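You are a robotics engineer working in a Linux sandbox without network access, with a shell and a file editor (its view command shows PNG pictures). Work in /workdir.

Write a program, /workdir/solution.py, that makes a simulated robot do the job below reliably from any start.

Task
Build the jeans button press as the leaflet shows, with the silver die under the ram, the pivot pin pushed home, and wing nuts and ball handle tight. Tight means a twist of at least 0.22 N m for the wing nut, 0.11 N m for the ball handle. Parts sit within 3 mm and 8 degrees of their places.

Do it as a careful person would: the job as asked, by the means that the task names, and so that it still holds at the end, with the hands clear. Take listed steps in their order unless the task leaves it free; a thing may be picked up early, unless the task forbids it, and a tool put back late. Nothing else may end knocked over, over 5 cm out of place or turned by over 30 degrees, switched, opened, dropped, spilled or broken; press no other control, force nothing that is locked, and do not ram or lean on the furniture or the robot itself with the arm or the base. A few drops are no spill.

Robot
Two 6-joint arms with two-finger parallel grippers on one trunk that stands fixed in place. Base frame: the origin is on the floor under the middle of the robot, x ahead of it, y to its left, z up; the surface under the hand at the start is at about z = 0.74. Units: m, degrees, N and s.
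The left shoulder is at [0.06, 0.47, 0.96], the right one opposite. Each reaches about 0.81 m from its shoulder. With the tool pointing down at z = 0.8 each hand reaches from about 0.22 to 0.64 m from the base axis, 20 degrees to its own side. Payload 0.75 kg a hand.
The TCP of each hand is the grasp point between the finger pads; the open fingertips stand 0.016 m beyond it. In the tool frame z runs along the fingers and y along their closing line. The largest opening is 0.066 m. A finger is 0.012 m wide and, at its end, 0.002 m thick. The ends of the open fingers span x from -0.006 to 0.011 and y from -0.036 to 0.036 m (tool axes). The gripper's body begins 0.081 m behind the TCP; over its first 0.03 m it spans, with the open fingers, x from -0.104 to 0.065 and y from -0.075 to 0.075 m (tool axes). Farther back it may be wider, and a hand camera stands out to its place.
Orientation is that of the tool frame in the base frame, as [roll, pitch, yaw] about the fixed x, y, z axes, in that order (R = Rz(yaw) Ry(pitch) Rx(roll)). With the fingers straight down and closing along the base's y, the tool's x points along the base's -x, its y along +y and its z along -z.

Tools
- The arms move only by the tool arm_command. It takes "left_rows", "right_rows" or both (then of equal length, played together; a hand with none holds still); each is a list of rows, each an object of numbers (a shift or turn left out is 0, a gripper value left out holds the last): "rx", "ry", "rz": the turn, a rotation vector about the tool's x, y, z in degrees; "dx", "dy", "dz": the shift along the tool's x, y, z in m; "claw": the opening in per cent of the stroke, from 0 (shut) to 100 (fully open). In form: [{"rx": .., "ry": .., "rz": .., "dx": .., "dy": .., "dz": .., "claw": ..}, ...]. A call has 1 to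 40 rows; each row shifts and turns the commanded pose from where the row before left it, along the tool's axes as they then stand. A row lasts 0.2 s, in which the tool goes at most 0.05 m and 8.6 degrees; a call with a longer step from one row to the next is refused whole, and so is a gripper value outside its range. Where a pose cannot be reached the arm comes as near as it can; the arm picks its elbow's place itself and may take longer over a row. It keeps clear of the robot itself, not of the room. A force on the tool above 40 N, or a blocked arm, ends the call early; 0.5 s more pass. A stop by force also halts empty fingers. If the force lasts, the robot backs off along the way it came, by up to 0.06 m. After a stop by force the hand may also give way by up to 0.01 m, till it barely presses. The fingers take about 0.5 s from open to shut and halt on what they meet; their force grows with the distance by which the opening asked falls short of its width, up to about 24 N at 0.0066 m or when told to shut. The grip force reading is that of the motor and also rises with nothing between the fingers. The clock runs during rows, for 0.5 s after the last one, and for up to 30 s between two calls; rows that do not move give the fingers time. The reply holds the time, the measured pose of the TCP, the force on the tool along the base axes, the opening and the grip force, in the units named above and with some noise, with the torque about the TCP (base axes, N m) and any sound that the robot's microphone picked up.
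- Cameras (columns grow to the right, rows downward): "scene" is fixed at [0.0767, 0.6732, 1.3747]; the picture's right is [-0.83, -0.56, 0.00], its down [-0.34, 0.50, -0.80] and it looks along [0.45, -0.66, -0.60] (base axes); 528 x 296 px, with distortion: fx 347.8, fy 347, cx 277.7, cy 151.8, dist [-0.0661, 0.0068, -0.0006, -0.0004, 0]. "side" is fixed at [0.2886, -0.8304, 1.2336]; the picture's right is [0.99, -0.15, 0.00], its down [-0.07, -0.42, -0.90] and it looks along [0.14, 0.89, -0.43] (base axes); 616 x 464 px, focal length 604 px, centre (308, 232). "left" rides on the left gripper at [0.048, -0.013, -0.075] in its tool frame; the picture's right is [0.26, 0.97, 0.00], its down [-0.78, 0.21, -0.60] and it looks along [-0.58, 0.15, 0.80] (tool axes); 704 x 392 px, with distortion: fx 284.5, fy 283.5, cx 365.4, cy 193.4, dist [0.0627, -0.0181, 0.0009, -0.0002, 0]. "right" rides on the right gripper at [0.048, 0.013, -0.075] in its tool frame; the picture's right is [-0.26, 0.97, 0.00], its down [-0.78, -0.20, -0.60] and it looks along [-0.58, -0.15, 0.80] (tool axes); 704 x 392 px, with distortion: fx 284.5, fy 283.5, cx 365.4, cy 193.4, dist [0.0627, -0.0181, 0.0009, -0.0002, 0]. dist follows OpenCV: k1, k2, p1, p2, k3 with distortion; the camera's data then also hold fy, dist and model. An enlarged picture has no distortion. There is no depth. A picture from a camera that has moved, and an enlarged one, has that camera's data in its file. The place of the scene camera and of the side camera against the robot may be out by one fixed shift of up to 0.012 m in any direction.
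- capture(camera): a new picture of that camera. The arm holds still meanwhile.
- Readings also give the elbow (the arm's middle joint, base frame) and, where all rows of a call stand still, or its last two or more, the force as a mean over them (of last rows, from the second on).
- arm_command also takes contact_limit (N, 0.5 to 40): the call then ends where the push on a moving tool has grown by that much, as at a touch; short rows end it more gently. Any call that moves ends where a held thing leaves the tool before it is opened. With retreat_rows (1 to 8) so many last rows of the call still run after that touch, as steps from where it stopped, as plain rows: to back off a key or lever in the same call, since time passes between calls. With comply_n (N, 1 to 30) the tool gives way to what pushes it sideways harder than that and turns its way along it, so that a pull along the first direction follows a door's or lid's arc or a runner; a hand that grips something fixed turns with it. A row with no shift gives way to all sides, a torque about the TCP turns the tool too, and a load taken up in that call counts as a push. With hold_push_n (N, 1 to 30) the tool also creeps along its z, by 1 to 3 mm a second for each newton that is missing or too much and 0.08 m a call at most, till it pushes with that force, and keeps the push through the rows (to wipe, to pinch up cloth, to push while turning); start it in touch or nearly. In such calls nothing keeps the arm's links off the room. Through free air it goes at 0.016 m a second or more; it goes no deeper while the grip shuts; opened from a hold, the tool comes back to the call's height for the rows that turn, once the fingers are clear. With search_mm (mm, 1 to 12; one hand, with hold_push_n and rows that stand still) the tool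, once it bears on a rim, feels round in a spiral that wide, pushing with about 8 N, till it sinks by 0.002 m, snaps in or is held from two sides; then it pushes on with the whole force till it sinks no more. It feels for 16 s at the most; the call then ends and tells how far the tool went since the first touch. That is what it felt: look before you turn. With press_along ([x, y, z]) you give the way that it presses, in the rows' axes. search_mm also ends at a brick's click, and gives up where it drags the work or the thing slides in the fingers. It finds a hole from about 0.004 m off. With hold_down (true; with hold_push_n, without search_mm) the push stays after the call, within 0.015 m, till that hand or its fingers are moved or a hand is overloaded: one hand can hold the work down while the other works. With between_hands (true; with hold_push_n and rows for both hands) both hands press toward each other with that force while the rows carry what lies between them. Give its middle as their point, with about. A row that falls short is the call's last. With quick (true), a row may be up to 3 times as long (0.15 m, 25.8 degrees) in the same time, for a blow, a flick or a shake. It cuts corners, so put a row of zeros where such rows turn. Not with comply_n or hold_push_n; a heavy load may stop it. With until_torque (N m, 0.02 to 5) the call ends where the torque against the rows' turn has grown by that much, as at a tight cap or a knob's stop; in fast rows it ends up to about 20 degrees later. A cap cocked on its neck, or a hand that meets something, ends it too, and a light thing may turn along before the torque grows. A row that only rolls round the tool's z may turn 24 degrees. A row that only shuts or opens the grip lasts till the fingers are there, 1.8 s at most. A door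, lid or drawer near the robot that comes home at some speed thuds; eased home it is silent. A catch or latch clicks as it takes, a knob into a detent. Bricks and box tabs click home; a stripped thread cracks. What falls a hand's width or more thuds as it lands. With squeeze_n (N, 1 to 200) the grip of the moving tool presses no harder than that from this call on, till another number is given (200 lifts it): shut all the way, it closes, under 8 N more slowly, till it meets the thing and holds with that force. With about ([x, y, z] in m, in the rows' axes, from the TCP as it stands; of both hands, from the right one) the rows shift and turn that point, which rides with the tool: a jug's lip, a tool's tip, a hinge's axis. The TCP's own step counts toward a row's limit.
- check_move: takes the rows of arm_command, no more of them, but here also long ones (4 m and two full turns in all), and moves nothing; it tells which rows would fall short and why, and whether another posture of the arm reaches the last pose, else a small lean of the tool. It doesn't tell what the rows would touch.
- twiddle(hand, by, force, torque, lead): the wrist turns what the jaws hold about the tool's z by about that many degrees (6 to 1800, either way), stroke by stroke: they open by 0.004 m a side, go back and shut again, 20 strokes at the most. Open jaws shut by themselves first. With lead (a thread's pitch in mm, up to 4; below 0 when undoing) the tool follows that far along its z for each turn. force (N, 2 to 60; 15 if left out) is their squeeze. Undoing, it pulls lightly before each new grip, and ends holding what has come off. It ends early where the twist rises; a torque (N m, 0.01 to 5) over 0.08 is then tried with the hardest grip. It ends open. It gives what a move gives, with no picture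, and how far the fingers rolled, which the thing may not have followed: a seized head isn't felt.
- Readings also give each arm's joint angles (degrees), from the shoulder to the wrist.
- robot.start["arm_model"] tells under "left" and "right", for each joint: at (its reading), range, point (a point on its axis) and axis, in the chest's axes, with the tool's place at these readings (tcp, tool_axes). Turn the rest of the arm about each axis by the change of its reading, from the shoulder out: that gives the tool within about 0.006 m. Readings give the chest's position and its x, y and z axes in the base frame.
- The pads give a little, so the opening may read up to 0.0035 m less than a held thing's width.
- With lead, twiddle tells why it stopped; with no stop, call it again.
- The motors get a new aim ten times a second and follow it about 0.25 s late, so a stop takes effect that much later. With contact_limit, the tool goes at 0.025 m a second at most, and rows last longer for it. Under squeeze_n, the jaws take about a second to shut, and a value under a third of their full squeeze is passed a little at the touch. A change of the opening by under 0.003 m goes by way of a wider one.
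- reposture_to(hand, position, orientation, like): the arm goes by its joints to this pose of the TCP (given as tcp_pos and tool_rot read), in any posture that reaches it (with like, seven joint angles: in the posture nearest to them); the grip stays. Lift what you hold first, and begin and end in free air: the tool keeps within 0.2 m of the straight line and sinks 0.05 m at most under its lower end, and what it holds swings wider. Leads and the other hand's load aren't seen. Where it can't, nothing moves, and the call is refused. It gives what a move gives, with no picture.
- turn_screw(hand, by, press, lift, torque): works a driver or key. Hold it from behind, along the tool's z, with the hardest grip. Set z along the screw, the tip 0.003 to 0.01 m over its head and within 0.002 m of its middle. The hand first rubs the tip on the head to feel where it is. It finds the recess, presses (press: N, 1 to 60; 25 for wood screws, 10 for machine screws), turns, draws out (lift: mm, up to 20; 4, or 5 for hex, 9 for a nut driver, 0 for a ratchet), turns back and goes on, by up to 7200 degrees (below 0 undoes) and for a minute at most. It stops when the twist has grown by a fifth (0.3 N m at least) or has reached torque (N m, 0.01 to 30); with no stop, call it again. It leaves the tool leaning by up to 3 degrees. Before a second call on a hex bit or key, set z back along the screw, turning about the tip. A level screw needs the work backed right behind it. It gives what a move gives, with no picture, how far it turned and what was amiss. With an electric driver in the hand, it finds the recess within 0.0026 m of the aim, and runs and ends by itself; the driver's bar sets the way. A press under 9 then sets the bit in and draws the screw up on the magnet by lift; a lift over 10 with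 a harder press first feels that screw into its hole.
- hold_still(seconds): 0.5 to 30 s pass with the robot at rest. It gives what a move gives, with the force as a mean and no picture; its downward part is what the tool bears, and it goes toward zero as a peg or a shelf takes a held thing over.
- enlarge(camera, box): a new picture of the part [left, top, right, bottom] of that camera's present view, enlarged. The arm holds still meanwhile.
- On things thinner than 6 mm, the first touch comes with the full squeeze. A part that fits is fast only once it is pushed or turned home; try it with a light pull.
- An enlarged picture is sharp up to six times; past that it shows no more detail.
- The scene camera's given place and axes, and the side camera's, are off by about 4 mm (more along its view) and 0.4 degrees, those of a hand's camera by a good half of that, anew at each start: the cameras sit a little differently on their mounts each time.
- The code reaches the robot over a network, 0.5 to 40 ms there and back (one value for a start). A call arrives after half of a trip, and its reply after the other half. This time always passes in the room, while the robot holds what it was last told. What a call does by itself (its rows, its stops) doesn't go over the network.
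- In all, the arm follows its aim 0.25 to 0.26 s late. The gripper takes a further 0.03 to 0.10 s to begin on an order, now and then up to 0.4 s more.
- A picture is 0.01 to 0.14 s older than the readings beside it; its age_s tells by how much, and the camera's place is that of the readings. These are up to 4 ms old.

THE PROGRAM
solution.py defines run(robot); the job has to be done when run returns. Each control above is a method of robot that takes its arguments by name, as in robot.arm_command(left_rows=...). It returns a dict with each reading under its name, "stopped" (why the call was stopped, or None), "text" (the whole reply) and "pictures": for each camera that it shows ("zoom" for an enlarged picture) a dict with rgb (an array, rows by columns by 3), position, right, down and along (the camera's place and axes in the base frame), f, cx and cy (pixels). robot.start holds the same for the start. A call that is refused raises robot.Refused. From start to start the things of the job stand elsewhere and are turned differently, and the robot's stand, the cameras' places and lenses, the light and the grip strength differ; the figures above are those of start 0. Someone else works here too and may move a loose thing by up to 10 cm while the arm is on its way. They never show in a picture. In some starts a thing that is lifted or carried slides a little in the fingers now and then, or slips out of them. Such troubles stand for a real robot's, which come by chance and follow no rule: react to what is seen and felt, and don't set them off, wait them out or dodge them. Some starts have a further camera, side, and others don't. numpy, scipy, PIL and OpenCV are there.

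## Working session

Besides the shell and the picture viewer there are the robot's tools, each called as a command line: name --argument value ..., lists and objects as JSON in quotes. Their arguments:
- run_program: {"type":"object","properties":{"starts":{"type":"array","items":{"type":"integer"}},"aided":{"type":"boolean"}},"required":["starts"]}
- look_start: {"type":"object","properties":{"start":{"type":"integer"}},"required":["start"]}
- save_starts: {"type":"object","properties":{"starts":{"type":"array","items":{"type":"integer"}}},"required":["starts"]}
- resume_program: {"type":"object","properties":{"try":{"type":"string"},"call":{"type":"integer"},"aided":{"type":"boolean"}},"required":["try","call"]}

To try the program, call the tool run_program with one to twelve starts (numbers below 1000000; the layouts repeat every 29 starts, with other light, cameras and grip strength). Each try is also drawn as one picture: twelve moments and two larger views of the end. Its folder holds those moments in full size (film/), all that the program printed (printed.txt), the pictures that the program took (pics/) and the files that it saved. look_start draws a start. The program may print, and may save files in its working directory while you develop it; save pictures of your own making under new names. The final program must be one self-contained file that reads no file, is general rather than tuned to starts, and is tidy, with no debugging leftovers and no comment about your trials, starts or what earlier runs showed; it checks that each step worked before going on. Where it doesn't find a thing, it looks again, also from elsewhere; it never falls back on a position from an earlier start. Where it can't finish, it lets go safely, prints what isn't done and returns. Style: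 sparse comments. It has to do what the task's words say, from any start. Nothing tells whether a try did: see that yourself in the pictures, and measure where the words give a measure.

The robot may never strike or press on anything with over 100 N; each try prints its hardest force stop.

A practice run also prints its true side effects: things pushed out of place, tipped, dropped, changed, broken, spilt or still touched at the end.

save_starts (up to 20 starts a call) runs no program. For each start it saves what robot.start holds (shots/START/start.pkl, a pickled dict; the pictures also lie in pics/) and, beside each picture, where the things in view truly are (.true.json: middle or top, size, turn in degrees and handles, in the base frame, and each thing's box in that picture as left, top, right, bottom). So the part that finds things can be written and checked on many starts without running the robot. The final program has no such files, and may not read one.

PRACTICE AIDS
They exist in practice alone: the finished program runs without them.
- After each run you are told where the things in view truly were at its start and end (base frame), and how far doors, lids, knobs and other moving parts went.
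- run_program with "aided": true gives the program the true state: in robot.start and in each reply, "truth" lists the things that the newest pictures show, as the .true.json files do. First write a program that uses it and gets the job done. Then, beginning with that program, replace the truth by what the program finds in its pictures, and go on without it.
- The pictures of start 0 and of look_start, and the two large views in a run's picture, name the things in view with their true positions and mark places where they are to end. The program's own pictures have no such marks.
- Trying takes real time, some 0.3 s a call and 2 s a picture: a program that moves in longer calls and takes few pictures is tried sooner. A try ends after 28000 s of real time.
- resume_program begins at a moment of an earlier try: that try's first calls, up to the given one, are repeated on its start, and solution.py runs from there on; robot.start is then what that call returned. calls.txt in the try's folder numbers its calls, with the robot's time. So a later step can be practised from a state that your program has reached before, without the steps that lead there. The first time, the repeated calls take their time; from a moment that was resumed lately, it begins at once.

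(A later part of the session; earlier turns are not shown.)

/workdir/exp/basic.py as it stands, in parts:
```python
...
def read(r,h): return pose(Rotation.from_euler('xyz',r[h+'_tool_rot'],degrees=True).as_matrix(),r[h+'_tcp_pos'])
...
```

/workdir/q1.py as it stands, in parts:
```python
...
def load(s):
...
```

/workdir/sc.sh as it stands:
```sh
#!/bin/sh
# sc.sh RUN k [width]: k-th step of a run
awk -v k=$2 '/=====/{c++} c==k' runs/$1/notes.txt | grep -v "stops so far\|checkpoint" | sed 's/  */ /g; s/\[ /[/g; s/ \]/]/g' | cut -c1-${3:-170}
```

```bash
cd /workdir && ls -lt *.py | head -14 | awk '{print $8,$9}' | tr '\n' ' '; echo; cat src/find.py; head -30 rf.py
```

```text
04:48 q3.py 04:45 t4.py 04:42 t3.py 04:41 t2.py 04:39 t1.py 04:34 lv.py 04:32 ns2.py 04:30 ns.py 04:28 al.py 04:28 r2.py 04:28 r1.py 03:13 solution.py 03:08 q2.py 03:08 q1.py 


TINTS = {'frame': 'green', 'lever': 'red'}
HUES = {'ball': 'dark', 'black die': 'black', 'brass die': 'brass', 'pin': 'brass'}
CORES = {'washer': (0, 0, 1), 'wing nut': (0, 0, 5), 'ram': (0, 0, 80), 'pin': (0, 0, 41), 'ball': (0, 0, 21)}
AREA = (0.22, 0.52)


def over(value, low, high):
    return np.clip((value - low) / (high - low), 0, 1)


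def tints(rgb, grey):
    """How surely each pixel has each of the colours that tell things apart."""
    rgb = rgb.astype(np.float32) / grey
    level = rgb.mean(-1)
    r, g, b = np.moveaxis(rgb, -1, 0) / (level + 0.05)
    red = over(r - g, 0.7, 1.0)
    return {'green': over(np.minimum(g - r, 2 * (g - b)), 0.08, 0.2), 'red': red, 'brass': over(g - b, 0.55, 0.8) * (1 - red),
            'orange': over(r - b, 0.3, 0.7) * (1 - red), 'grey': 1 - over(np.abs(r - b), 0.12, 0.25),
            'black': 1 - over(level, 0.4, 0.55), 'dark': 1 - over(level, 0.65, 0.85)}


def chart(view, values, valid):
    """A map of values over a picture, and of where they count, at half its size."""
    return view, values[::2, ::2].copy(), valid[::2, ::2].copy()


def tint_maps(views, tint, darkest=45):
    return [chart(view, blur(tints(view.rgb, view.grey)[tint], 1.5), (view.rgb.max(2) >= darkest) & ~covered(view, view.blockers)) for view in views]


def cells_of(px, values):
    return np.moveaxis(np.clip(np.round(px[..., ::-1] / 2), 0, np.subtract(values.shape[-2:], 1)).astype(int), -1, 0)


def covered(view, things):
    """The pixels behind which these things lie."""
    mask = np.zeros((view.h, view.w), np.uint8)
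    for shape, T, _ in things:
        for solid in shape.solids:
            C = apply(inv(view.T) @ T, solid.corners)
            C = np.vstack([C[:, None] + (C - C[:, None]) * k / 8 for k in range(8)]).reshape(-1, 3) if C[:, 2].min() < 0.01 else C
            px = view.pixels(C[C[:, 2] >= 0.01])
            if len(px) > 2:
                cv2.fillConvexPoly(mask, cv2.convexHull(np.clip(px, -2e4, 2e4).astype(np.int32)), 1)
    return cv2.dilate(mask, np.ones((9, 9), np.uint8)) > 0


def shown(maps, P):
    """The mean of the maps over the views that show these points, and the number of those views."""
    total, seen = np.zeros(P.shape[:-1]), np.zeros(P.shape[:-1])
    for view, values, valid in maps:
        px = view.project(P)
        v, u = cells_of(px, values)
        valid = view.inside(px) & valid[v, u]
        total, seen = total + values[v, u] * valid, seen + valid
    return total / (seen + 0.2), seen


def vote(maps, inner, outer, places, yaws):
    """The place and turn at which the inner points show the maps' colour and the outer points do not."""
    shares = np.array([shown(maps, places[:, None] + np.vstack([inner, outer]) @ rot_z(yaw).T)[0] for yaw in yaws])
    score = shares[..., :len(inner)].mean(2) - shares[..., len(inner):].mean(2)
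    turn, place = np.unravel_index(score.argmax(), score.shape)
    return places[place], yaws[turn], score.max()


def border(x, y, z=0.0):
    """Points round a rectangle with these half sides."""
    return np.array([(x * a, y * b, z) for t in np.linspace(-1, 1, 9) for a, b in ((t, 1), (t, -1), (1, t), (-1, t))])


def spot_base(views):
    """Roughly where the base lies."""
    maps = tint_maps(views, 'orange')
    inner, outer = lattice((0, 0), (0.11, 0.044), 0.022, 0.02), np.vstack([border(0.145, 0.075, 0.01), border(0.17, 0.1)])
    place, yaw, score = vote(maps, inner, outer, lattice((0.48, 0), (0.16, 0.3), 0.02), np.radians(range(-180, 0, 30)))
    if score < 0.1:
        raise Setback('the base is not to be seen')
    inner = np.vstack([inner, border(0.122, 0.052, 0.002), border(0.122, 0.052, 0.02)])
    place, yaw, _ = vote(maps, inner, outer, lattice(place, 0.036, 0.004), yaw + np.radians(range(-15, 16, 3)))
    return pose(rot_z(yaw), place)


def find_base(views):
    fits, rough = [], spot_base(views)
    for x, y in ((0, 0), (0, 12), (0, -12), (14, 0), (-14, 0)):
        for turn in (0, math.pi):
            T = fit_shape(views, SHAPES['base'], at(rough, x, y, 0, rot_z(turn)), leeway((8, 8, 0.1), (0.02, 0.02, 4)), 0.01)[0]
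            fits.append(fit_shape(views, SHAPES['base'], T, leeway((3, 3, 0.1), (0.02, 0.02, 2)), 0.003))
        T, share, _ = max(fits, key=lambda fit: fit[1])
        note('base', T[:3, 3] * 1e3, (T - rough)[:3, 3] * 1e3, [round(f[1], 2) for f in fits])
        if share > 0.6:
            break
    if share < 0.42:
        raise Setback('the base is not to be seen')
    return T


def find_board(views, near):
    """The board, whose middle lies on a grid line one way and between two the other way."""
    places = lattice((np.round(near[:2] / GRID) + (0.5, 0)) * GRID, 0.12, GRID)
    return pose(None, vote(tint_maps(views, 'grey'), border(0.2, 0.33), border(0.22, 0.35, TABLE_Z - BOARD_Z), places, [0])[0])


def find_tinted(scene, views, part):
    """The pose of the frame or the lever, found by its colour, or None."""
    maps = tint_maps(views, TINTS[part.kind])
    cells = scene.lattice(scene.board.T[:2, 3], AREA, 0.006) + UP * 0.008
    cells = cells[shown(maps, cells)[0] > 0.65]
    if len(cells) < 8:
        return None
    maps = [entry for entry in maps if entry[0].inside(entry[0].project(cells), -60).any()]
    views = [entry[0] for entry in maps]
    fits, blockers = [], [(other.shape, other.T, -0.0002) for other in scene.things(part)]
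    for way in RESTS[part.kind]:
        skin = apply(lying(part.kind, way, 0), part.shape.skin)
        inner, outer = skin[::len(skin) // 50], border(*(np.abs(skin[:, :2]).max(0) + 0.012))
        middle, heading, _ = vote(maps, inner, outer, scene.lattice(np.median(cells, 0), 0.06, 0.012), np.radians(range(0, 360, 12)))
        for turn in (0, math.pi):
            place, yaw, _ = vote(maps, inner, outer, scene.lattice(middle, 0.012, 0.003), heading + turn + np.radians(range(-9, 10, 3)))
            T = scene.rest(part.kind, way, yaw, place)
            for shift, reach in ((5, 0.01), (3, 0.005), (1.5, 0.002)):
                T, share, _ = fit_shape(views, part.shape, T, leeway((shift, shift, 0.6 * shift), 0.5 * shift), reach, blockers, 200)
            fits.append((share * shown(maps, apply(T, part.shape.skin[::9]))[0].mean() ** 2, share, T))
        note(part.kind, way, [np.round(f[:2], 2) * 100 for f in fits[-2:]])
        if max(fit[0] for fit in fits) > 0.5 or max(fit[1] for fit in fits) > 0.68:
            break
    _, share, T = max(fits, key=lambda fit: fit[0])
    return T if share > 0.4 else None


def gradients(rgb):
    """The picture's colour gradient as a tensor, so that its strength across any direction can be read off."""
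    img = blur(rgb, 1.0)
    gx, gy = (cv2.Sobel(img, -1, *order, ksize=3) / 8 for order in ((1, 0), (0, 1)))
    return np.dstack([(gx * gx).sum(2), (gx * gy).sum(2), (gy * gy).sum(2)]) / (img.mean(2, keepdims=True) / 120 + 0.15)


def edge_maps(view):
    """For eight directions: how clear an edge runs across that direction at or near each pixel."""
    xx, xy, yy = np.moveaxis(gradients(view.rgb), -1, 0)
    maps = []
    for angle in np.arange(8) * math.pi / 8:
        c, s = math.cos(angle), math.sin(angle)
        across = np.maximum(c * c * xx + 2 * c * s * xy + s * s * yy, 0)
        clear = across / (across + 60 + 8 * np.abs(xx + yy - across))
        maps.append(blur(cv2.dilate(clear, np.ones((4, 4), np.uint8)), 1.5)[::2, ::2])
    return (np.array(maps) * 255).astype(np.uint8)


def coarse_gradients(view):
    """The gradients of a picture without the board's grid lines."""
    return gradients(cv2.morphologyEx(view.rgb, cv2.MORPH_OPEN, np.ones((3, 3), np.uint8)))


def texture(view):
    tensor = coarse_gradients(view)
    return chart(view, blur(over(np.sqrt(tensor[..., 0] + tensor[..., 2]), 3, 9), 4), ~covered(view, view.blockers))


def clutter(scene, view):
    """How thickly edges of more than one direction lie that belong to nothing known, and where that can be told."""
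    tensor = coarse_gradients(view)
    power = tensor[..., 0] + tensor[..., 2] + 1e-6
    flat = [scene.board, scene.base, scene.holders] + [scene.frame] * scene.frame.built
    hidden = covered(view, view.blockers + [(part.shape, part.T, 0) for part in scene.things(*flat)])
    known = hidden.astype(np.uint8)
    for part in flat:
        for u, v in edge_points(view, part.shape, part.T, (), 900)[1].astype(int):
            cv2.circle(known, (u, v), 4, 1, -1)
    weight = over(np.sqrt(power), 4, 11) * (known == 0) / power
    xx, xy, yy = np.moveaxis(blur(tensor * weight[..., None], 9), -1, 0)
    return chart(view, xx + yy - np.hypot(xx - yy, 2 * xy), ~hidden)


def clutter_spots(scene, views, heights):
    """Places at which the views agree that something unknown lies at these heights."""
    maps, spots = [clutter(scene, view) for view in views], []
    cells = scene.lattice(scene.board.T[:2, 3], AREA, 0.004)
    for height in heights:
        level = shown(maps, cells + UP * height)[0].reshape(len(np.unique(cells[:, 0])), -1).astype(np.float32)
        peaks = np.flatnonzero((level == cv2.dilate(level, np.ones((7, 7), np.uint8))) & (level > 0.02))
        spots += [(cells[k], height) for k in peaks[np.argsort(-level.flat[peaks])][:24]]
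    return spots


class Search:
    """Finds small parts in enlarged pictures: their outlines are tried, in each way they can rest, wherever something lies."""

    def __init__(self, scene, views):
        self.scene, self.views = scene, views
        self.edges = functools.lru_cache(None)(edge_maps)
        self.colours = {tint: tint_maps(views, tint, 0) for tint in set(HUES.values())}
        self.colours['texture'] = [texture(view) for view in views]

    def facing(self, point):
        """The views that show this point best."""
        things = [(part.shape, part.T, 0) for part in self.scene.things()]
        clear = [view for view in self.views if view.inside(view.project(point), 6) and not any(
            shape.hides(apply(inv(T), [point]), apply(inv(T), view.T[:3, 3]))[0] for shape, T, _ in view.blockers + things)]
        return sorted(clear, key=lambda view: np.linalg.norm(view.T[:3, 3] - point) + 0.1 * (not view.inside(view.project(point), 35)))[:5]

    def colour(self, tint, P, views):
        return shown([entry for entry in self.colours[tint] if entry[0] in views], P)[0].mean()

    def suits(self, kind, T, views):
        """Whether the colours there are those of the part."""
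        core = apply(T, np.add(CORES.get(kind, (0, 0, 17)), lattice((0, 0), 3, 3, (-3, 3))) / 1000)
        if kind in HUES:
            return self.colour(HUES[kind], core, views) > 0.42
        if self.colour('texture', core, views) < {'spring': 0.2, 'ram': 0}.get(kind, 0.04):
            return False
        return (self.colour('black', core, views) < 0.75 or kind == 'spring') and (self.colour('brass', core, views) < 0.4 or kind == 'washer')

    def sweep(self, kind, way, spot, views):
        """The best match of the outline near the spot, and its pose."""
        shape, best = SHAPES[kind], (0, None)
        span = 0 if max(way) % 180 == 0 and kind != 'wing nut' else math.pi * (1 if max(way) % 180 == 0 or kind == 'spring' else 2)
        start = shifted(lying(kind, way, 0), spot)
        half = np.maximum(np.ptp(apply(start, shape.corners), axis=0)[:2] / 2 + 0.002, 0.012)
        shifts = lattice((0, 0), half, 0.0025, 0)
        for yaw in np.arange(0, span + 1e-6, 0.0042 / half.max()):
            T, moves, total, count = turned(start, spot, UP * yaw), shifts @ rot_z(yaw).T, 0, 25
            moves[:, 2] = self.scene.support(spot + moves) - spot[2]
            for view in views:
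                P, _, normal = edge_points(view, shape, T, (), 50)
                v, u = cells_of(view.project(P + moves[:, None]), self.edges(view))
                sector = np.round(np.arctan2(normal[:, 1], normal[:, 0]) * 8 / math.pi).astype(int) % 8
                total, count = total + self.edges(view)[sector, v, u].sum(1) / 255, count + len(P)
            if total.max() / count > best[0]:
                best = total.max() / count, shifted(T, moves[total.argmax()])
        return best

    def rate(self, kind, T):
        """Fits a part there; returns how much speaks for it, and its pose."""
        shape = SHAPES[kind]
        centre = apply(T, shape.middle)
        views = self.facing(centre + UP * 0.004)
        blockers = [(part.shape, part.T, 0.001 if part.shape.radius < 0.06 else -0.0002) for part in self.scene.things()]
        if not views or any(other.gap(apply(inv(U) @ T, shape.skin)).min() < -0.002 for other, U, _ in blockers):
            return -1, T
        T, share, count = fit_shape(views, shape, T, play(kind, T, 2), 0.003, blockers, 120)
        chance = 0.25 if kind == 'spring' else 0.3
        chance += 0.05 * sum(other == kind and math.dist(place, centre) < 0.01 for other, place in self.scene.letdowns)
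        return (share * count / (count + 20) - chance) * shape.radius ** 0.3 * 3 if self.suits(kind, T, views) else -1, T

    def matches(self, spot, height, kinds):
        """What may lie at this spot, or stand there with its top at that height."""
        views, near = self.facing(spot + UP * height)[:3], lattice(spot, 0.012, 0.004, spot[2] + height)
        tinted = {tint: self.colour(tint, near, views) > 0.04 for tint in self.colours}
        found = [(*self.sweep(kind, way, spot, views), kind) for kind in kinds for way in RESTS[kind]
                 if views and tinted.get(HUES.get(kind), True) and (height < 0.05 or kind == 'ram' and way[1] != 86)]
        found = sorted((m for m in found if m[0] > 0.25 and self.suits(m[2], m[1], views)), key=lambda m: -m[0])
        stash(spot=(spot, height, 0, [(m[2], m[0]) for m in found]))
        return [(*self.rate(kind, T), kind) for _, T, kind in found[:6]]

    def find(self, parts):
        """Gives as many of these parts as can be found their poses, the surest first; returns the spots left unexplained."""
        options, tried, spots = [], [], []
        for heights, least in (((0.008,), 0.27), ((0.008, 0.08), 0.22), ((0.008, 0.08), 0.14)):
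            kinds = {part.kind for part in parts if part.T is None}
            spots = clutter_spots(self.scene, self.views, heights) if kinds else []
            for spot, height in spots:
                if all(np.linalg.norm(spot + UP * height - other) > 0.006 for other in tried):
                    tried.append(spot + UP * height)
                    options += self.matches(spot, height, kinds)
            while max([0] + [option[0] for option in options]) > least:
                options.sort(key=lambda option: option[0])
                before, T, kind = options.pop()
                part = next((part for part in parts if part.kind == kind and part.T is None), None)
                score, T = self.rate(kind, T) if part else (0, T)
                if score < before - 0.03:
                    options.append((score, T, kind))
                    continue
                centre = apply(T, part.shape.middle)
                rival = max([0] + [value for value, U, other in options if np.linalg.norm(apply(U, SHAPES[other].middle) - centre) < 0.025
                                   and (other != kind or abs(U[2, 2] - T[2, 2]) > 0.3 and kind != 'spring')])
                part.doubtful = score < max(0.2, rival + 0.05) or len(self.facing(centre + UP * 0.004)) < 2
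                part.T = T
                note('found', kind, part.centre * 1e3, round(float(T[2, 2]), 2), score, 'rival', rival, 'DOUBT' * bool(part.doubtful))
        if all(part.T is not None for part in parts):
            return []
        return [spot for spot, _ in clutter_spots(self.scene, self.views, (0.008,))[:4]]


def fit_pin(view, P, blockers):
    """The pose of the pin that sticks in the fork, where it may droop, and the share of its edges found; P is its pose when home."""
    maps, shape = tint_maps([view], 'brass', 0), SHAPES['pin']
    head, beyond = (lattice((0, 0), 0.005, 0.005, heights) for heights in ((0.033, 0.038, 0.043, 0.048), (0.06, 0.064)))
    mouth, poses = apply(P, (0, 0, 0.031)), []
    for short, droop, yaw in itertools.product(range(0, 28, 2), (0, 5, 10), (0, -7, 7)):
        if max(droop, abs(yaw)) <= 2 + short / 2:
            poses.append(turned(at(P, 0, 0, short), mouth, (np.cross(UP, P[:3, 2]) * droop + UP * yaw) * DEG))
    poses.sort(key=lambda T: shown(maps, apply(T, beyond))[0].mean() / 2 - shown(maps, apply(T, head))[0].mean())
    prior, fits = leeway((1.5, 1.5, 3), (3, 3, 10), P[:3, :3]), []
    for T, spin in itertools.product(poses[:12], range(0, 60, 15)):
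        T, share, count = fit_shape([view], shape, T @ pose(rot_z(spin * DEG)), prior, 0.003, blockers, 160, (0, 0, 0.041))
        fits.append((share * count / (count + 10) * over(shown(maps, apply(T, head))[0].mean(), 0.1, 0.4), T))
    return max(fits, key=lambda fit: fit[0])[::-1]
"""rf.py run:n kind [prior mm deg] : refit stash entry with the present shapes and overlay"""
from tools import *
import cv2
g=lib('src/kin.py','src/cam.py','src/shapes.py','src/fit.py'); globals().update(g)
tiles=[]
kind=sys.argv[1]
for spec in sys.argv[2:]:
    run,ns=spec.split(':'); d='runs/'+run
    log,out=load_run(d); S=pickle.load(open(d+'/stash.pkl','rb'))
    for n in map(int,ns.split(',')):
        o=[o for o in out if o['n']==n][0]; v=View(rgb(o['pic'])); im=v.rgb.copy()
        s,T=[(s,T) for s in S for T,m in s.get('views',[]) if m==n and s['kind']==kind][-1]
        v.T=T
        P,share,c=fit_shape([v],SHAPES[kind],s['T0'],leeway(1.5,4),0.003)
        print(n,share,c,(P[:3,3]-s['T0'][:3,3])*1e3,np.degrees(rotvec(P[:3,:3]@s['T0'][:3,:3].T)))
        _,px,_=edge_points(v,SHAPES[kind],P,[],500)
        for p in px: cv2.circle(im,(int(p[0]*16),int(p[1]*16)),10,(255,0,0),-1,cv2.LINE_AA,4)
        tiles.append(cv2.resize(im,(704,392)))
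while len(tiles)%2 and len(tiles)>1: tiles.append(tiles[0]*0)
Image.fromarray(np.vstack([np.hstack(tiles[i:i+2]) for i in range(0,len(tiles),2)])).save('tmp/ov.png')
```

```bash
cd /workdir && export OMP_NUM_THREADS=1 && grep -l "Search" *.py | tr '\n' ' '; echo; cat t3.py | head -40; (timeout 400 python mock.py 15 1 2>&1 | tail -8)
```

```text
f3.py f4.py f5.py mkstates.py mkstates_old.py solution.py 
from tools import *
g=lib('src/kin.py','src/cam.py','src/shapes.py','src/fit.py','src/arm.py','src/scene.py',note=lambda *a:0,stash=lambda **k:0); globals().update(g)
L=SHAPES['lever']
for d in sorted(glob.glob(sys.argv[1])):
    if not os.path.exists(d+'/state_10.pkl'): continue
    st=pickle.load(open(d+'/state_10.pkl','rb'))
    S=[s for s in pickle.load(open(d+'/stash.pkl','rb')) if s.get('kind') in ('frame','lever') and len(s.get('views',[]))==2 and s['n']>st['n']]
    if not st['parts'][13]['built']: continue
    log,out=load_run(d)
    for s in S[:int(sys.argv[2])]:
        F=s['T'] if s['kind']=='frame' else s['T0']@inv(at(np.eye(4),-40.2,0,148.2))
        views=[]
        for T,n in s['views']:
            o=[o for o in out if o['n']==n][0]; v=View(rgb(o['pic'])); v.T=T
            a=st['arms'][o['cam']=='right']; tool=v.T@inv(pose(rot(a['errors'][6:9]),a['errors'][9:12])@a['lens']); v.blockers=[(fingers(round(o['state'][o['cam']+'_gripper_width']*1000)),tool,.0005)]; views.append(v)
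        P=at(F,-40.2,0,148.2); hole=apply(P,(.068,0,.01)); ray=unit(hole-views[0].T[:3,3])@P[:3,:3]; row=[]
        blockers=[(SHAPES['frame'],F,-.0002),(SHAPES['ram'],at(F,-30.2,0,62),-.0002)]
        for lw in (1,.3,.12):
            L.lengthwise=lw; fits=[]
            prior=leeway((2.5,4,1.2),(1,1,1.5),P[:3,:3])
            for yaw,along in itertools.product((0,-1.5,1.5),(0,-3,3,-6,6)):
                start=turned(at(P,along,0,0),hole,UP*yaw*DEG)
                fits.append(fit_shape(views,L,start,prior,.003,blockers,400,(.068,0,.01),P))
            T,sh,n=max(fits,key=lambda f:f[1]); off=(apply(inv(P)@T,(.068,0,.01))-(.068,0,.01))*1e3
            row.append('%5.1f %4.1f %.2f'%(off[0],off[2],sh))
        print(d[-3:],s['n'],s['kind'],np.round(ray,1),'%.2f'%np.linalg.norm(hole-views[0].T[:3,3]),' | '.join(row))
START 15 left [] calls 853 pics 175 clock 1249 cpu 62
START 1 left [] calls 872 pics 186 clock 1328 cpu 46
```

```bash
cd /workdir && cat f5.py | head -50; cat mkstates.py | head -40
```

```text
"""crops and colours at the true poses"""
from tools import *
np.set_printoptions(precision=2,suppress=True,legacy='1.25')
def note(*a): pass
def stash(**k): pass
g=lib(*[f'src/{n}.py' for n in 'kin cam shapes fit arm scene plan find'.split()],note=note,stash=stash); globals().update(g)
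NAMES = {'button die': 'silver die', 'rivet die': 'brass die', 'eyelet die': 'black die', 'return spring': 'spring', 'press ram': 'ram', 'pivot pin': 'pin', 'ball handle': 'ball', 'washer': 'washer', 'wing nut': 'wing nut'}
rows=[]
for s in map(int,sys.argv[1:]):
    arms,views,truth,sc=load35(g,s)
    S=Search(sc,[v for v in views if not v.dist.any()]); row=[]; out=[]
    for k in ('ball','black die','silver die','spring','ram','brass die','pin','wing nut'):
        t=[t for t in truth if NAMES.get(t['name'])==k][0]; c=t['centre']
        vs=S.facing(c+UP*.004)
        if not vs: row.append(np.zeros((140,140,3),np.uint8)); continue
        v=vs[0]; u=v.project(c); row.append(cv2.getRectSubPix(v.rgb,(140,140),tuple(map(float,u))))
        col=np.vstack([sample(v.blurred(1),v.project(c+lattice((0,0),.003,.003,(-.003,.003))))/v.grey for v in vs[:3]])
        out.append(f'{k} {np.median(col.mean(1)):.2f}')
    print(s,out); rows.append(np.hstack(row))
Image.fromarray(np.vstack(rows)).save('tmp/m.png')
# survey states for the 035 starts
from tools import *
np.set_printoptions(precision=1,suppress=True,legacy='1.25')
NOTES=[]
def note(*a): NOTES.append(a)
def stash(**k): pass
g=lib(*[f'src/{n}.py' for n in 'kin cam shapes fit arm scene plan find'.split()],note=note,stash=stash); globals().update(g)
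NAMES = {'press frame': 'frame', 'button die': 'silver die', 'rivet die': 'brass die', 'eyelet die': 'black die', 'return spring': 'spring', 'press ram': 'ram', 'press lever': 'lever', 'pivot pin': 'pin', 'ball handle': 'ball', 'washer': 'washer', 'wing nut': 'wing nut'}
import time
for s in map(int,sys.argv[1:]):
    arms,views,truth,sc=load35(g,s); t=time.time(); NOTES.clear()
    spots=Search(sc,[v for v in views if not v.dist.any()]).find([p for p in sc.parts if p.T is None])
    print('START',s,round(time.time()-t,1),'spots',len(spots),'doubt',[p.kind for p in sc.parts if p.doubtful],'missing',[p.kind for p in sc.parts if p.T is None])
    for t_ in truth:
        k=NAMES.get(t_['name'])
        if not k: continue
        ps=[p for p in sc.parts if p.kind==k and p.T is not None]
        p=min(ps,key=lambda p:np.linalg.norm(p.centre-t_['centre']),default=None)
        d=p and (p.centre-t_['centre'])*1e3; tilt=p and np.degrees(np.arccos(np.clip(p.T[2,2],-1,1)))
        if p is None or np.linalg.norm(d)>2.5 or (k!='pin' and abs(tilt-t_['tilt'])>4): print('  BAD',k,d,p and round(tilt),t_['tilt'],p and p.doubtful)
    for one, other in (sc.parts[1:3], sc.parts[3:5]):
        if one.T is None or other.T is not None and (one.centre - other.centre) @ sc.base.T[:3, 0] > 0: one.T, other.T = other.T, one.T
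    S=dict(n=0,arms=[{k:v for k,v in a.__dict__.items() if k not in ('robot','chain','held','hold','stance')} for a in arms.values()],held=[None,None],
           parts=[dict(T=p.T) for p in [sc.board,sc.holders,sc.base]+sc.parts],start=arms['left'].robot.start,known={})
    pickle.dump(S,open(f'tmp/survey_{s}.pkl','wb'))
import resource; print('peak MB', resource.getrusage(resource.RUSAGE_SELF).ru_maxrss // 1024)
```

```bash
cd /workdir && export OMP_NUM_THREADS=1 && sed '/for one, other in (sc.parts/,/pickle.dump/d' mkstates.py > chk_search.py && ls -d runs/035* | tr '\n' ' '; (timeout 500 python chk_search.py 5 9 15 17 18 2>&1 > tmp/cs1.txt & timeout 500 python chk_search.py 6 11 13 14 10 > tmp/cs2.txt 2>&1; wait); cat tmp/cs1.txt tmp/cs2.txt
```

```text
runs/035_start10 runs/035_start11 runs/035_start13 runs/035_start14 runs/035_start15 runs/035_start17 runs/035_start18 runs/035_start5 runs/035_start6 runs/035_start7 runs/035_start8 runs/035_start9 START 5 42.6 spots 0 doubt [] missing []
START 9 39.6 spots 0 doubt ['silver die'] missing []
START 15 43.6 spots 0 doubt ['wing nut', 'ram'] missing []
START 17 40.0 spots 0 doubt ['brass die'] missing []
  BAD frame [-0.5  3.6 -0.1] 3 5 False
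START 18 26.8 spots 0 doubt ['brass die'] missing []
  BAD brass die [ 9.1  0.6 -0.4] 180 0 True
peak MB 230
START 6 46.8 spots 4 doubt [] missing ['silver die']
  BAD silver die None None 90 None
START 11 38.1 spots 0 doubt [] missing []
START 13 41.7 spots 0 doubt [] missing []
START 14 43.4 spots 0 doubt ['spring', 'ram'] missing []
START 10 36.2 spots 4 doubt ['spring'] missing ['wing nut']
  BAD spring [  45.6 -496.9   -3.7] 90 0 True
  BAD wing nut [-174.2  369.4    0.2] 0 0 False
peak MB 229
```

```bash
cd /workdir && ls runs/039_start290 | grep -v state_; cat runs/039_start290/printed.txt | tail -5; tail -25 runs/039_start290/notes.txt | cut -c1-220; python - <<'EOF'
import pickle
log=pickle.load(open('runs/039_start290/log.pkl','rb'))
import collections
print(collections.Counter(l[1] for l in log))
for l in log[::-1]:
    if l[3].get('truth'):
        for t in l[3]['truth']: print(t)
        break
EOF
```

```text
calls.txt
film
film.png
log.pkl
notes.txt
pics
printed.txt
solution.py
stash.pkl
setback: the wing nut is not where it was
setback: stopped in row 13 (right hand): the held thing left the tool; the commanded pose is now the measured one
undone []
[1172]   pin not seen 0
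[1172] go left 1 [-51.3  22.2  64.4  -3.   61.3 -89. ]
[1175]   aim [ 0.3 -1.8 -0.1] [0.4 0.  0.2] 0.543 550 7
[1175]   aim frame [ 0.1 -0.1 -0.1] [0.  0.  0.1] 0.572 633
[1176]   pin [-1.  -0.2  2.5] 0.813
[1176]    TRUE lever [-40.2  -0.6 158. ] yaw 1 tilt 0 | base [482. -19. 765.] -91
[1176]    TRUE pin [ 28.9  -8.4 158. ] yaw 1 tilt 92 | base [482. -19. 765.] -91
[1178]   aim [ 0.2 -1.3 -0.4] [0.4 0.1 0. ] 0.552 547 7
[1178]   aim frame [ 0.  -0.1 -0. ] [ 0.  -0.   0.1] 0.572 631
[1179]   pin [-0.9 -0.3  2.3] 0.816
[1179]    TRUE lever [-40.2  -0.6 158. ] yaw 1 tilt 0 | base [482. -19. 765.] -91
[1179]    TRUE pin [ 28.9  -8.4 158. ] yaw 1 tilt 92 | base [482. -19. 765.] -91
[1179] go left 1 [ 15.1 -34.1 122.8   1.3  92.2   0.3]
[1180] go right 1 [ 38.1  31.6  61.9  15.7  68.3 127.2]
[1184]   aim [ 0.5 -0.5  1.5] [ 0.3  0.1 -0.2] 0.752 439 1
[1184]   aim frame [ 0.  -0.  -0.4] [ 0.  -0.2  0. ] 0.782 425
[1191]   pinch 46
[1196]   aim [ 0.  -0.7  1.2] [ 0.2  0.1 -0.1] 0.743 413 1
[1196]   aim frame [ 0.   0.1 -0.4] [ 0.1 -0.2 -0. ] 0.795 407
[1197]   pin [-0.1 -1.   0.9] 0.813
[1197]    TRUE lever [-39.2  -0.6 158. ] yaw 1 tilt 0 | base [482. -19. 765.] -91
[1197]    TRUE pin [ 28.9  -8.4 158. ] yaw 1 tilt 92 | base [482. -19. 765.] -91
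[1197] go right 1 [-18.8 -34.7 123.    3.6  91.3  -1.3]
[1198] UNDONE []
[1198] cpu 219 clock 1.87e+03
Counter({'arm_command': 495, 'reposture_to': 429, 'enlarge': 181, 'capture': 79, 'hold_still': 14, 'start': 1})
{'name': 'press frame', 'centre': [0.495, -0.024, 0.851], 'size': [0.2, 0.048, 0.17], 'yaw': -91.0, 'tilt': 0, 'foot_top_z': [0.766, 0.936]}
{'name': 'washer', 'centre': [0.495, 0.061, 0.777], 'size': [0.018, 0.018, 0.002], 'yaw': 70.0, 'tilt': 0, 'foot_top_z': [0.776, 0.778]}
{'name': 'washer', 'centre': [0.494, -0.109, 0.777], 'size': [0.018, 0.018, 0.002], 'yaw': -97.0, 'tilt': 0, 'foot_top_z': [0.776, 0.778]}
{'name': 'button die', 'centre': [0.495, 0.006, 0.779], 'size': [0.022, 0.022, 0.026], 'yaw': -128.0, 'tilt': 0, 'foot_top_z': [0.766, 0.792]}
{'name': 'rivet die', 'centre': [0.447, 0.026, 0.769], 'size': [0.018, 0.018, 0.026], 'yaw': -170.0, 'tilt': 0, 'foot_top_z': [0.756, 0.782]}
{'name': 'eyelet die', 'centre': [0.447, -0.033, 0.769], 'size': [0.018, 0.018, 0.026], 'yaw': 109.0, 'tilt': 0, 'foot_top_z': [0.756, 0.782]}
{'name': 'return spring', 'centre': [0.495, 0.006, 0.889], 'size': [0.019, 0.019, 0.026], 'yaw': -148.0, 'tilt': 0, 'foot_top_z': [0.876, 0.902]}
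{'name': 'press ram', 'centre': [0.495, 0.006, 0.871], 'size': [0.022, 0.022, 0.086], 'yaw': -116.0, 'tilt': 0, 'foot_top_z': [0.828, 0.914]}
{'name': 'press lever', 'centre': [0.495, 0.015, 0.924], 'size': [0.164, 0.012, 0.02], 'yaw': -90.0, 'tilt': 0, 'foot_top_z': [0.914, 0.934]}
{'name': 'pivot pin', 'centre': [0.486, -0.053, 0.924], 'size': [0.018, 0.016, 0.05], 'yaw': -90.0, 'tilt': 92, 'foot_top_z': [0.913, 0.935]}
{'name': 'wing nut', 'centre': [0.496, 0.061, 0.787], 'size': [0.034, 0.014, 0.018], 'yaw': -124.0, 'tilt': 0, 'foot_top_z': [0.778, 0.796]}
{'name': 'wing nut', 'centre': [0.493, -0.109, 0.787], 'size': [0.034, 0.014, 0.018], 'yaw': 115.0, 'tilt': 0, 'foot_top_z': [0.778, 0.796]}
{'name': 'ball handle', 'centre': [0.495, 0.087, 0.942], 'size': [0.032, 0.032, 0.035], 'yaw': -18.0, 'tilt': 0, 'foot_top_z': [0.924, 0.959]}
```

```bash
cd /workdir && for r in 290 298 300; do echo == $r; ./sc.sh 039_start$r 13 170 | grep -E "TRUE ball|twists|stroke" | tail -14; done
```

```text
== 290
[1073] TRUE ball [-111.2 -0.9 177.] yaw 251 tilt 0 | base [482. -19. 765.] -91
[1077] stroke 2.23 by 150 twist -0.15 drag -0.13 miss [-1.6 0.1 1.]
[1079] TRUE ball [-112.2 -0.9 177.] yaw 101 tilt 0 | base [482. -19. 765.] -91
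[1083] stroke 2.65 by 150 twist -0.12 drag -0.15 miss [-1.4 0.1 1.]
[1085] TRUE ball [-112.2 -0.9 176.] yaw -49 tilt 0 | base [482. -19. 765.] -91
[1088] stroke 3.07 by 75 twist -0.03 drag -0.15 miss [-2.4 -0.6 -3.2]
[1090] TRUE ball [-111.2 -1.9 176.] yaw 237 tilt 0 | base [482. -19. 765.] -91
[1105] twists 0.02 -0.03 -0.02 0.04 0.03 0.00 0.03 -0.02 -0.04 -0.00 0.00 -0.06 -0.02 -0.03 width 29.6 miss [-0.7 0.2 0.6]
[1107] stroke 3.27 stiff by 53 twist 0.03 drag -0.15 miss [-0.1 -1.5 0.9]
[1109] TRUE ball [-111.2 -2.9 176.] yaw 184 tilt 0 | base [482. -19. 765.] -91
[1125] twists 0.03 -0.02 0.01 -0.02 -0.01 -0.03 0.01 -0.01 -0.03 -0.02 -0.02 -0.11 -0.01 -0.04 width 29.4 miss [-0.8 -0.4 0.8]
[1127] stroke 3.42 stiff by 56 twist 0.00 drag -0.15 miss [-1. -2.7 0.9]
[1129] TRUE ball [-112.2 -2.9 176.] yaw 129 tilt 0 | base [482. -19. 765.] -91
[1145] twists -0.08 0.01 -0.05 -0.03 -0.00 -0.06 -0.03 -0.05 -0.10 -0.10 0.02 -0.09 -0.06 0.05 width 29.6 miss [-0.7 -0.2 2.1]
== 298
[1444] TRUE ball [-112.6 -3.6 176.] yaw 10 tilt 0 | base [479. 30. 765.] -93
[1452] stroke 3.37 by 168 twist 0.03 drag 0.07 miss [0.2 -0.8 -1.8]
[1454] TRUE ball [-112.6 -4.6 176.] yaw 201 tilt 0 | base [479. 30. 765.] -93
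[1461] stroke 3.83 by 168 twist 0.04 drag 0.07 miss [-0.2 -0.4 0.1]
[1463] TRUE ball [-112.6 -4.6 175.] yaw 34 tilt 0 | base [479. 30. 765.] -93
[1468] stroke 4.3 by 168 twist 0.06 drag 0.04 miss [-1.7 -0.7 0.4]
[1470] TRUE ball [-112.6 -3.6 175.] yaw 226 tilt 0 | base [479. 30. 765.] -93
[1475] stroke 4.77 by 168 twist -0.01 drag 0.04 miss [-0.8 -1.1 0.5]
[1477] TRUE ball [-112.6 -3.6 174.] yaw 59 tilt 0 | base [479. 30. 765.] -93
[1482] stroke 5.23 by 168 twist 0.06 drag 0.04 miss [-0.2 -0.6 1.]
[1484] TRUE ball [-112.7 -2.6 174.] yaw 251 tilt 0 | base [479. 30. 765.] -93
[1489] stroke 5.7 by 111 twist 1.00 drag 0.04 miss [-0. 0.9 0.5]
[1491] TRUE ball [-112.7 -2.6 174.] yaw 141 tilt 0 | base [479. 30. 765.] -93
[1496] twists 0.51 0.55 width 29.6 miss [-0.7 0.1 0.7]
== 300
[1071] TRUE ball [-112.2 0.1 176.] yaw 134 tilt 0 | base [483. 32. 765.] -91
[1075] stroke 3.37 by 168 twist 0.05 drag 0.05 miss [-0.7 -0.5 -0.3]
[1077] TRUE ball [-112.2 0.1 176.] yaw -34 tilt 0 | base [483. 32. 765.] -91
[1081] stroke 3.83 by 168 twist 0.06 drag 0.05 miss [-0.6 -0. -0.2]
[1083] TRUE ball [-112.2 -0.9 175.] yaw 158 tilt 0 | base [483. 32. 765.] -91
[1088] stroke 4.3 by 168 twist 0.06 drag 0.06 miss [-0.6 -0.2 0.2]
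[1090] TRUE ball [-112.2 -1.9 175.] yaw -9 tilt 0 | base [483. 32. 765.] -91
[1095] stroke 4.77 by 168 twist 0.04 drag 0.06 miss [-0.4 -0.4 -0.3]
[1097] TRUE ball [-111.2 -2.9 174.] yaw 183 tilt 0 | base [483. 32. 765.] -91
[1102] stroke 5.23 by 168 twist 0.03 drag 0.05 miss [-0.7 -0.4 -0.1]
[1104] TRUE ball [-111.2 -2.9 174.] yaw 15 tilt 0 | base [483. 32. 765.] -91
[1108] stroke 5.7 by 112 twist 0.25 drag 0.05 miss [-1. 0.9 -1.2]
[1110] TRUE ball [-110.2 -0.8 174.] yaw 264 tilt 0 | base [483. 32. 765.] -91
[1113] twists 0.40 0.41 width 29.8 miss [-1.9 -1.4 0.6]
```

```bash
cd /workdir && for r in 290 303; do echo == $r; ./sc.sh 039_start$r 13 150 | grep -E "orbit|start thread|piece|twists|stroke|watch" | head -42; done; grep -h "orbit" runs/03[6-9]*/notes.txt | cut -c1-100
```

```text
== 290
[1008] start thread 54
[1021] orbit left 37 -1 150 0.953
[1027] watch: off [-2.2 -0.7 7.6]
[1036] piece 75 -0.0662
[1037] piece 150 -0.0309
[1038] stroke 0.15 by 150 twist -0.03 drag 0.08 miss [-2.6 -1.9 -1.2]
[1039] watch: off [-0.7 -1.1 7.5]
[1041] watch: off [-1.3 -0.7 7.6]
[1047] piece 75 -0.0929
[1048] piece 150 -0.107
[1049] stroke 0.567 by 150 twist -0.11 drag 0.02 miss [-3.1 0.5 -0.9]
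[1050] watch: off [-2.2 -0.8 7.1]
[1052] watch: off [-2.6 -0.5 7.1]
[1055] piece 75 -0.047
[1056] piece 150 -0.151
[1057] stroke 0.983 by 150 twist -0.15 drag -0.03 miss [-2.3 0.2 0.9]
[1059] watch: off [-2.3 -0.6 6.8]
[1061] piece 75 -0.128
[1062] piece 150 -0.15
[1063] stroke 1.4 by 150 twist -0.15 drag -0.07 miss [-1.4 0.4 -0.3]
[1065] watch: off [-2.6 -0.6 6.2]
[1069] piece 75 -0.0428
[1070] piece 150 -0.15
[1071] stroke 1.82 by 150 twist -0.15 drag -0.11 miss [-2.2 -0. 2.9]
[1073] watch: off [-2.5 -0.5 6.]
[1075] piece 75 -0.0649
[1076] piece 150 -0.146
[1077] stroke 2.23 by 150 twist -0.15 drag -0.13 miss [-1.6 0.1 1.]
[1079] watch: off [-2.4 -0.3 5.3]
[1081] piece 75 -0.0553
[1082] piece 150 -0.12
[1083] stroke 2.65 by 150 twist -0.12 drag -0.15 miss [-1.4 0.1 1.]
[1085] watch: off [-2.6 -0.5 5.]
[1087] piece 75 -0.0287
[1088] stroke 3.07 by 75 twist -0.03 drag -0.15 miss [-2.4 -0.6 -3.2]
[1090] watch: off [-3.1 -0.4 4.8]
[1105] twists 0.02 -0.03 -0.02 0.04 0.03 0.00 0.03 -0.02 -0.04 -0.00 0.00 -0.06 -0.02 -0.03 width 29.6 miss [-0.7 0.2 0.6]
[1107] stroke 3.27 stiff by 53 twist 0.03 drag -0.15 miss [-0.1 -1.5 0.9]
[1109] watch: off [-4.3 -0.5 4.6]
[1125] twists 0.03 -0.02 0.01 -0.02 -0.01 -0.03 0.01 -0.01 -0.03 -0.02 -0.02 -0.11 -0.01 -0.04 width 29.4 miss [-0.8 -0.4 0.8]
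[1127] stroke 3.42 stiff by 56 twist 0.00 drag -0.15 miss [-1. -2.7 0.9]
[1129] watch: off [-4.1 -0.3 4.5]
== 303
[1303] start thread 24
[1316] orbit left 45 -1 84 1.29
[1322] watch: off [-0.1 0.5 5.8]
[1330] piece 84 0.0208
[1331] stroke 0.0667 by 84 twist 0.02 drag 0.08 miss [0.7 -1.6 0.2]
[1332] watch: off [-1.1 1.1 5.6]
[1334] watch: off [-0.2 1. 5.6]
[1337] piece 84 -0.0168
[1338] stroke 0.3 by 84 twist -0.02 drag 0.05 miss [0.7 -1. 0.5]
[1339] watch: off [-2.2 1.8 5.5]
[1341] watch: off [-1.1 1.9 5.5]
[1344] piece 84 0.0903
[1345] stroke 0.533 by 84 twist 0.09 drag 0.02 miss [-0.6 0.4 0.]
[1347] watch: off [-0.9 2. 5.]
[1349] piece 84 0.0058
[1350] stroke 0.767 by 84 twist 0.01 drag 0.05 miss [0.6 -0.8 -0.2]
[1352] watch: off [-0.6 2.2 4.7]
[1354] piece 84 0.0489
[1355] stroke 1 by 84 twist 0.05 drag 0.02 miss [0.4 -0.6 0.6]
[1357] watch: off [-0.6 1.6 4.7]
[1361] piece 84 0.0499
[1362] stroke 1.23 by 84 twist 0.05 drag 0.03 miss [-1.3 -1.2 0.7]
[1364] watch: off [-0.2 2.3 4.3]
[1367] piece 84 0.0501
[1368] stroke 1.47 by 84 twist 0.05 drag 0.05 miss [0.4 -0.4 0.1]
[1370] watch: off [-0.8 1.8 4.2]
[1373] piece 84 0.0319
[1374] stroke 1.7 by 84 twist 0.03 drag 0.05 miss [-0.2 -0.6 1.6]
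[1376] watch: off [-0.6 1.5 4.]
[1380] piece 84 0.0377
[1381] stroke 1.93 by 84 twist 0.04 drag 0.05 miss [-0.8 -0.3 1.2]
[1383] watch: off [0.4 1.3 3.8]
[1385] piece 84 0.0632
[1386] stroke 2.17 by 84 twist 0.06 drag 0.05 miss [-0.4 0.1 0.9]
[1388] watch: off [0.8 0.7 3.5]
[1390] piece 84 0.036
[1391] stroke 2.4 by 84 twist 0.04 drag 0.05 miss [0.6 -1.7 0.6]
[1393] watch: off [0.1 1.2 3.2]
[1396] piece 0.0291 1
[1397] stroke 2.63 by 0.0291 twist 1.00 drag 0.05 miss [-2.2 0.5 -1.7]
[1399] watch: off [0.5 0.4 3.1]
[1415] twists 0.05 0.05 0.07 0.09 0.07 0.04 -0.00 0.02 0.03 -0.01 -0.06 0.00 -0.00 -0.00 width 29.7 miss [-0.9 -0.9 0.2]
[374]   orbit left 24 12 1 78 0.793 gain 45.6 delta 10
[444]   orbit left 18 12 1 78 0.827 gain 62.2 delta 10
[495]   orbit left 30 12 -1 108 1.1 gain 105 delta 21.7
[546]   orbit left 18 24 -1 102 1.82 gain 95.6 delta 18.6
    spin, twist = self.tighten(orbit, S, max(start, orbit.low), goal)
[1138]   orbit left 6 1 300 0.0931
[1021]   orbit left 37 -1 150 0.953
[1264]   orbit left 45 -1 78 1.49
[1283]   orbit left 55 1 36 1.76
[1301]   orbit left 6 1 300 0.13
[1385]   orbit left 24 -1 168 0.36
[1016]   orbit left 24 -1 168 0.455
[1316]   orbit left 45 -1 84 1.29
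[1120]   orbit left 6 -1 300 0.0918
```

```bash
cd /workdir && for r in 290 291 293 295 297 298 300 302 303 305 306 309; do for k in 4 5; do ./sc.sh 039_start$r $k 400 | grep -E "twists|TRUE wing" | tail -3 | python -c "
import sys
L=sys.stdin.read().split('\n')
t=[l for l in L if 'twists' in l]; w=[l.split('TRUE wing nut')[1].split('|')[0] for l in L if 'TRUE' in l]
print($r,$k,(t[-1].split('twists')[1].split('miss')[0][-95:] if t else ''),w[-1:] )"; done; done; for r in 291 295 297 305 306; do echo == $r; ./sc.sh 039_start$r 13 150 | grep -E "twists|stroke|TRUE ball" | tail -4; done
```

```text
290 4  0.15 0.12 0.19 0.21 0.25 0.29 0.30 0.37 0.37 0.42 0.39 0.42 0.48 width 13.9  [' [-85. 0. 21.] yaw -34 tilt 0 ']
290 5  0.27 0.32 0.31 0.34 0.40 0.41 0.36 0.48 0.39 0.49 0.42 width 13.2  [' [84.8 0.6 21.] yaw 206 tilt 0 ']
291 4  0.18 0.17 0.13 0.23 0.22 0.24 0.23 0.26 0.27 0.26 0.23 0.18 0.28 0.19 0.20 0.23 width 9.6  [' [-84.6 0.8 21.] yaw 7 tilt 0 ']
291 5 .16 0.20 0.21 0.22 0.24 0.25 0.31 0.31 0.27 0.28 0.36 0.41 0.28 0.45 0.37 0.45 0.45 width 13.7  [' [-85.1 0.6 21.] yaw -21 tilt 0 ']
293 4  []
293 5  []
295 4  0.12 0.08 0.07 0.11 0.13 0.12 0.10 0.06 0.02 0.03 width 0  [' [-85.5 0.2 23.] yaw -13 tilt 0 ']
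295 5 .06 0.08 0.07 0.15 0.15 0.16 0.19 0.21 0.22 0.28 0.27 0.31 0.33 0.34 0.38 0.43 0.44 width 13.3  [' [85.6 0.2 21.] yaw 18 tilt 0 ']
297 4  0.16 0.09 0.16 0.22 0.24 0.26 0.29 0.30 0.39 0.42 0.38 0.44 0.46 width 14.1  [' [-85.5 1.2 19.] yaw -49 tilt 0 ']
297 5  0.30 0.30 0.34 0.38 0.35 0.35 0.35 0.39 0.39 0.38 0.45 0.33 0.46 0.37 0.52 0.52 width 13.7  [' [85.6 0.2 21.] yaw 23 tilt 0 ']
298 4  0.12 0.10 0.05 0.10 0.24 0.37 0.42 0.43 width 13.9  [' [-84.2 -0.4 21.] yaw 119 tilt 0 ']
298 5  0.13 0.25 0.33 0.34 0.36 0.43 0.42 width 13.1  [' [-84.7 -1.2 21.] yaw 120 tilt 0 ']
300 4  0.09 0.22 0.29 0.33 0.49 0.46 width 14.8  [' [-85.2 -0.4 21.] yaw -68 tilt 0 ']
300 5  0.16 0.20 0.22 0.23 0.29 0.29 0.36 0.38 0.47 0.43 width 13.2  [' [84.8 0.6 21.] yaw 14 tilt 0 ']
302 4  []
302 5  []
303 4  0.06 width 2.7  [' [-84.4 0.1 21.] yaw 13 tilt 0 ']
303 5  0.24 0.23 0.26 0.28 0.32 0.31 0.29 0.30 0.28 0.30 0.33 0.34 0.45 0.44 width 13.2  [' [85.1 0.9 21.] yaw 42 tilt 0 ']
305 4  0.17 0.14 0.20 0.25 0.28 0.30 0.35 0.39 0.43 0.45 width 14  [' [-85.2 -0.4 21.] yaw -50 tilt 0 ']
305 5  []
306 4  0.22 0.13 0.15 0.13 0.25 0.23 0.27 0.28 0.33 0.33 0.35 0.39 0.45 0.48 width 14  [' [-84.8 0.4 21.] yaw -32 tilt 0 ']
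306 5  0.22 0.23 0.24 0.24 0.24 0.23 0.30 0.29 0.33 0.28 0.29 0.37 0.39 0.42 0.43 width 13.3  [' [85. 0. 21.] yaw 28 tilt 0 ']
309 4  0.16 0.14 0.13 0.20 0.22 0.28 0.36 0.36 0.36 0.43 0.39 0.41 0.45 width 14.1  [' [-85. 0. 21.] yaw 164 tilt 0 ']
309 5  [' [85.5 -0.5 22.] yaw 151 tilt 0 ']
== 291
[1580] TRUE ball [-109.6 4.1 175.] yaw 247 tilt 0 | base [550. -79. 765.] -100
[1583] stroke 4.95 by 36 twist 0.05 drag 0.06 miss [-1.2 -0.7 0.6]
[1585] TRUE ball [-109.6 4.1 174.] yaw 210 tilt 0 | base [550. -79. 765.] -100
[1588] stroke 5.05 by 36 twist 0.06 drag 0.05 miss [-1. -0.7 0.4]
== 295
== 297
[1368] TRUE ball [-111.7 6.3 174.] yaw -59 tilt 0 | base [437. 80. 765.] -92
[1378] stroke 5.4 by 242 twist 1.00 drag 0.04 miss [1.9 0.2 0.4]
[1381] TRUE ball [-112.7 4.3 174.] yaw 58 tilt 0 | base [438. 79. 765.] -92
[1387] twists 0.21 0.58 0.61 width 30 miss [-0.7 -1. 0.4]
== 305
[1196] TRUE ball [-111.3 2.1 174.] yaw -23 tilt 0 | base [482. 127. 765.] -91
[1203] stroke 6.23 by 40 twist 1.00 drag 0.02 miss [0.6 -0.6 0.1]
[1205] TRUE ball [-110.3 2.2 174.] yaw -63 tilt 0 | base [482. 127. 765.] -91
[1214] twists 0.20 0.23 0.20 0.58 0.59 width 29.8 miss [-1.8 -0.4 0.7]
== 306
```

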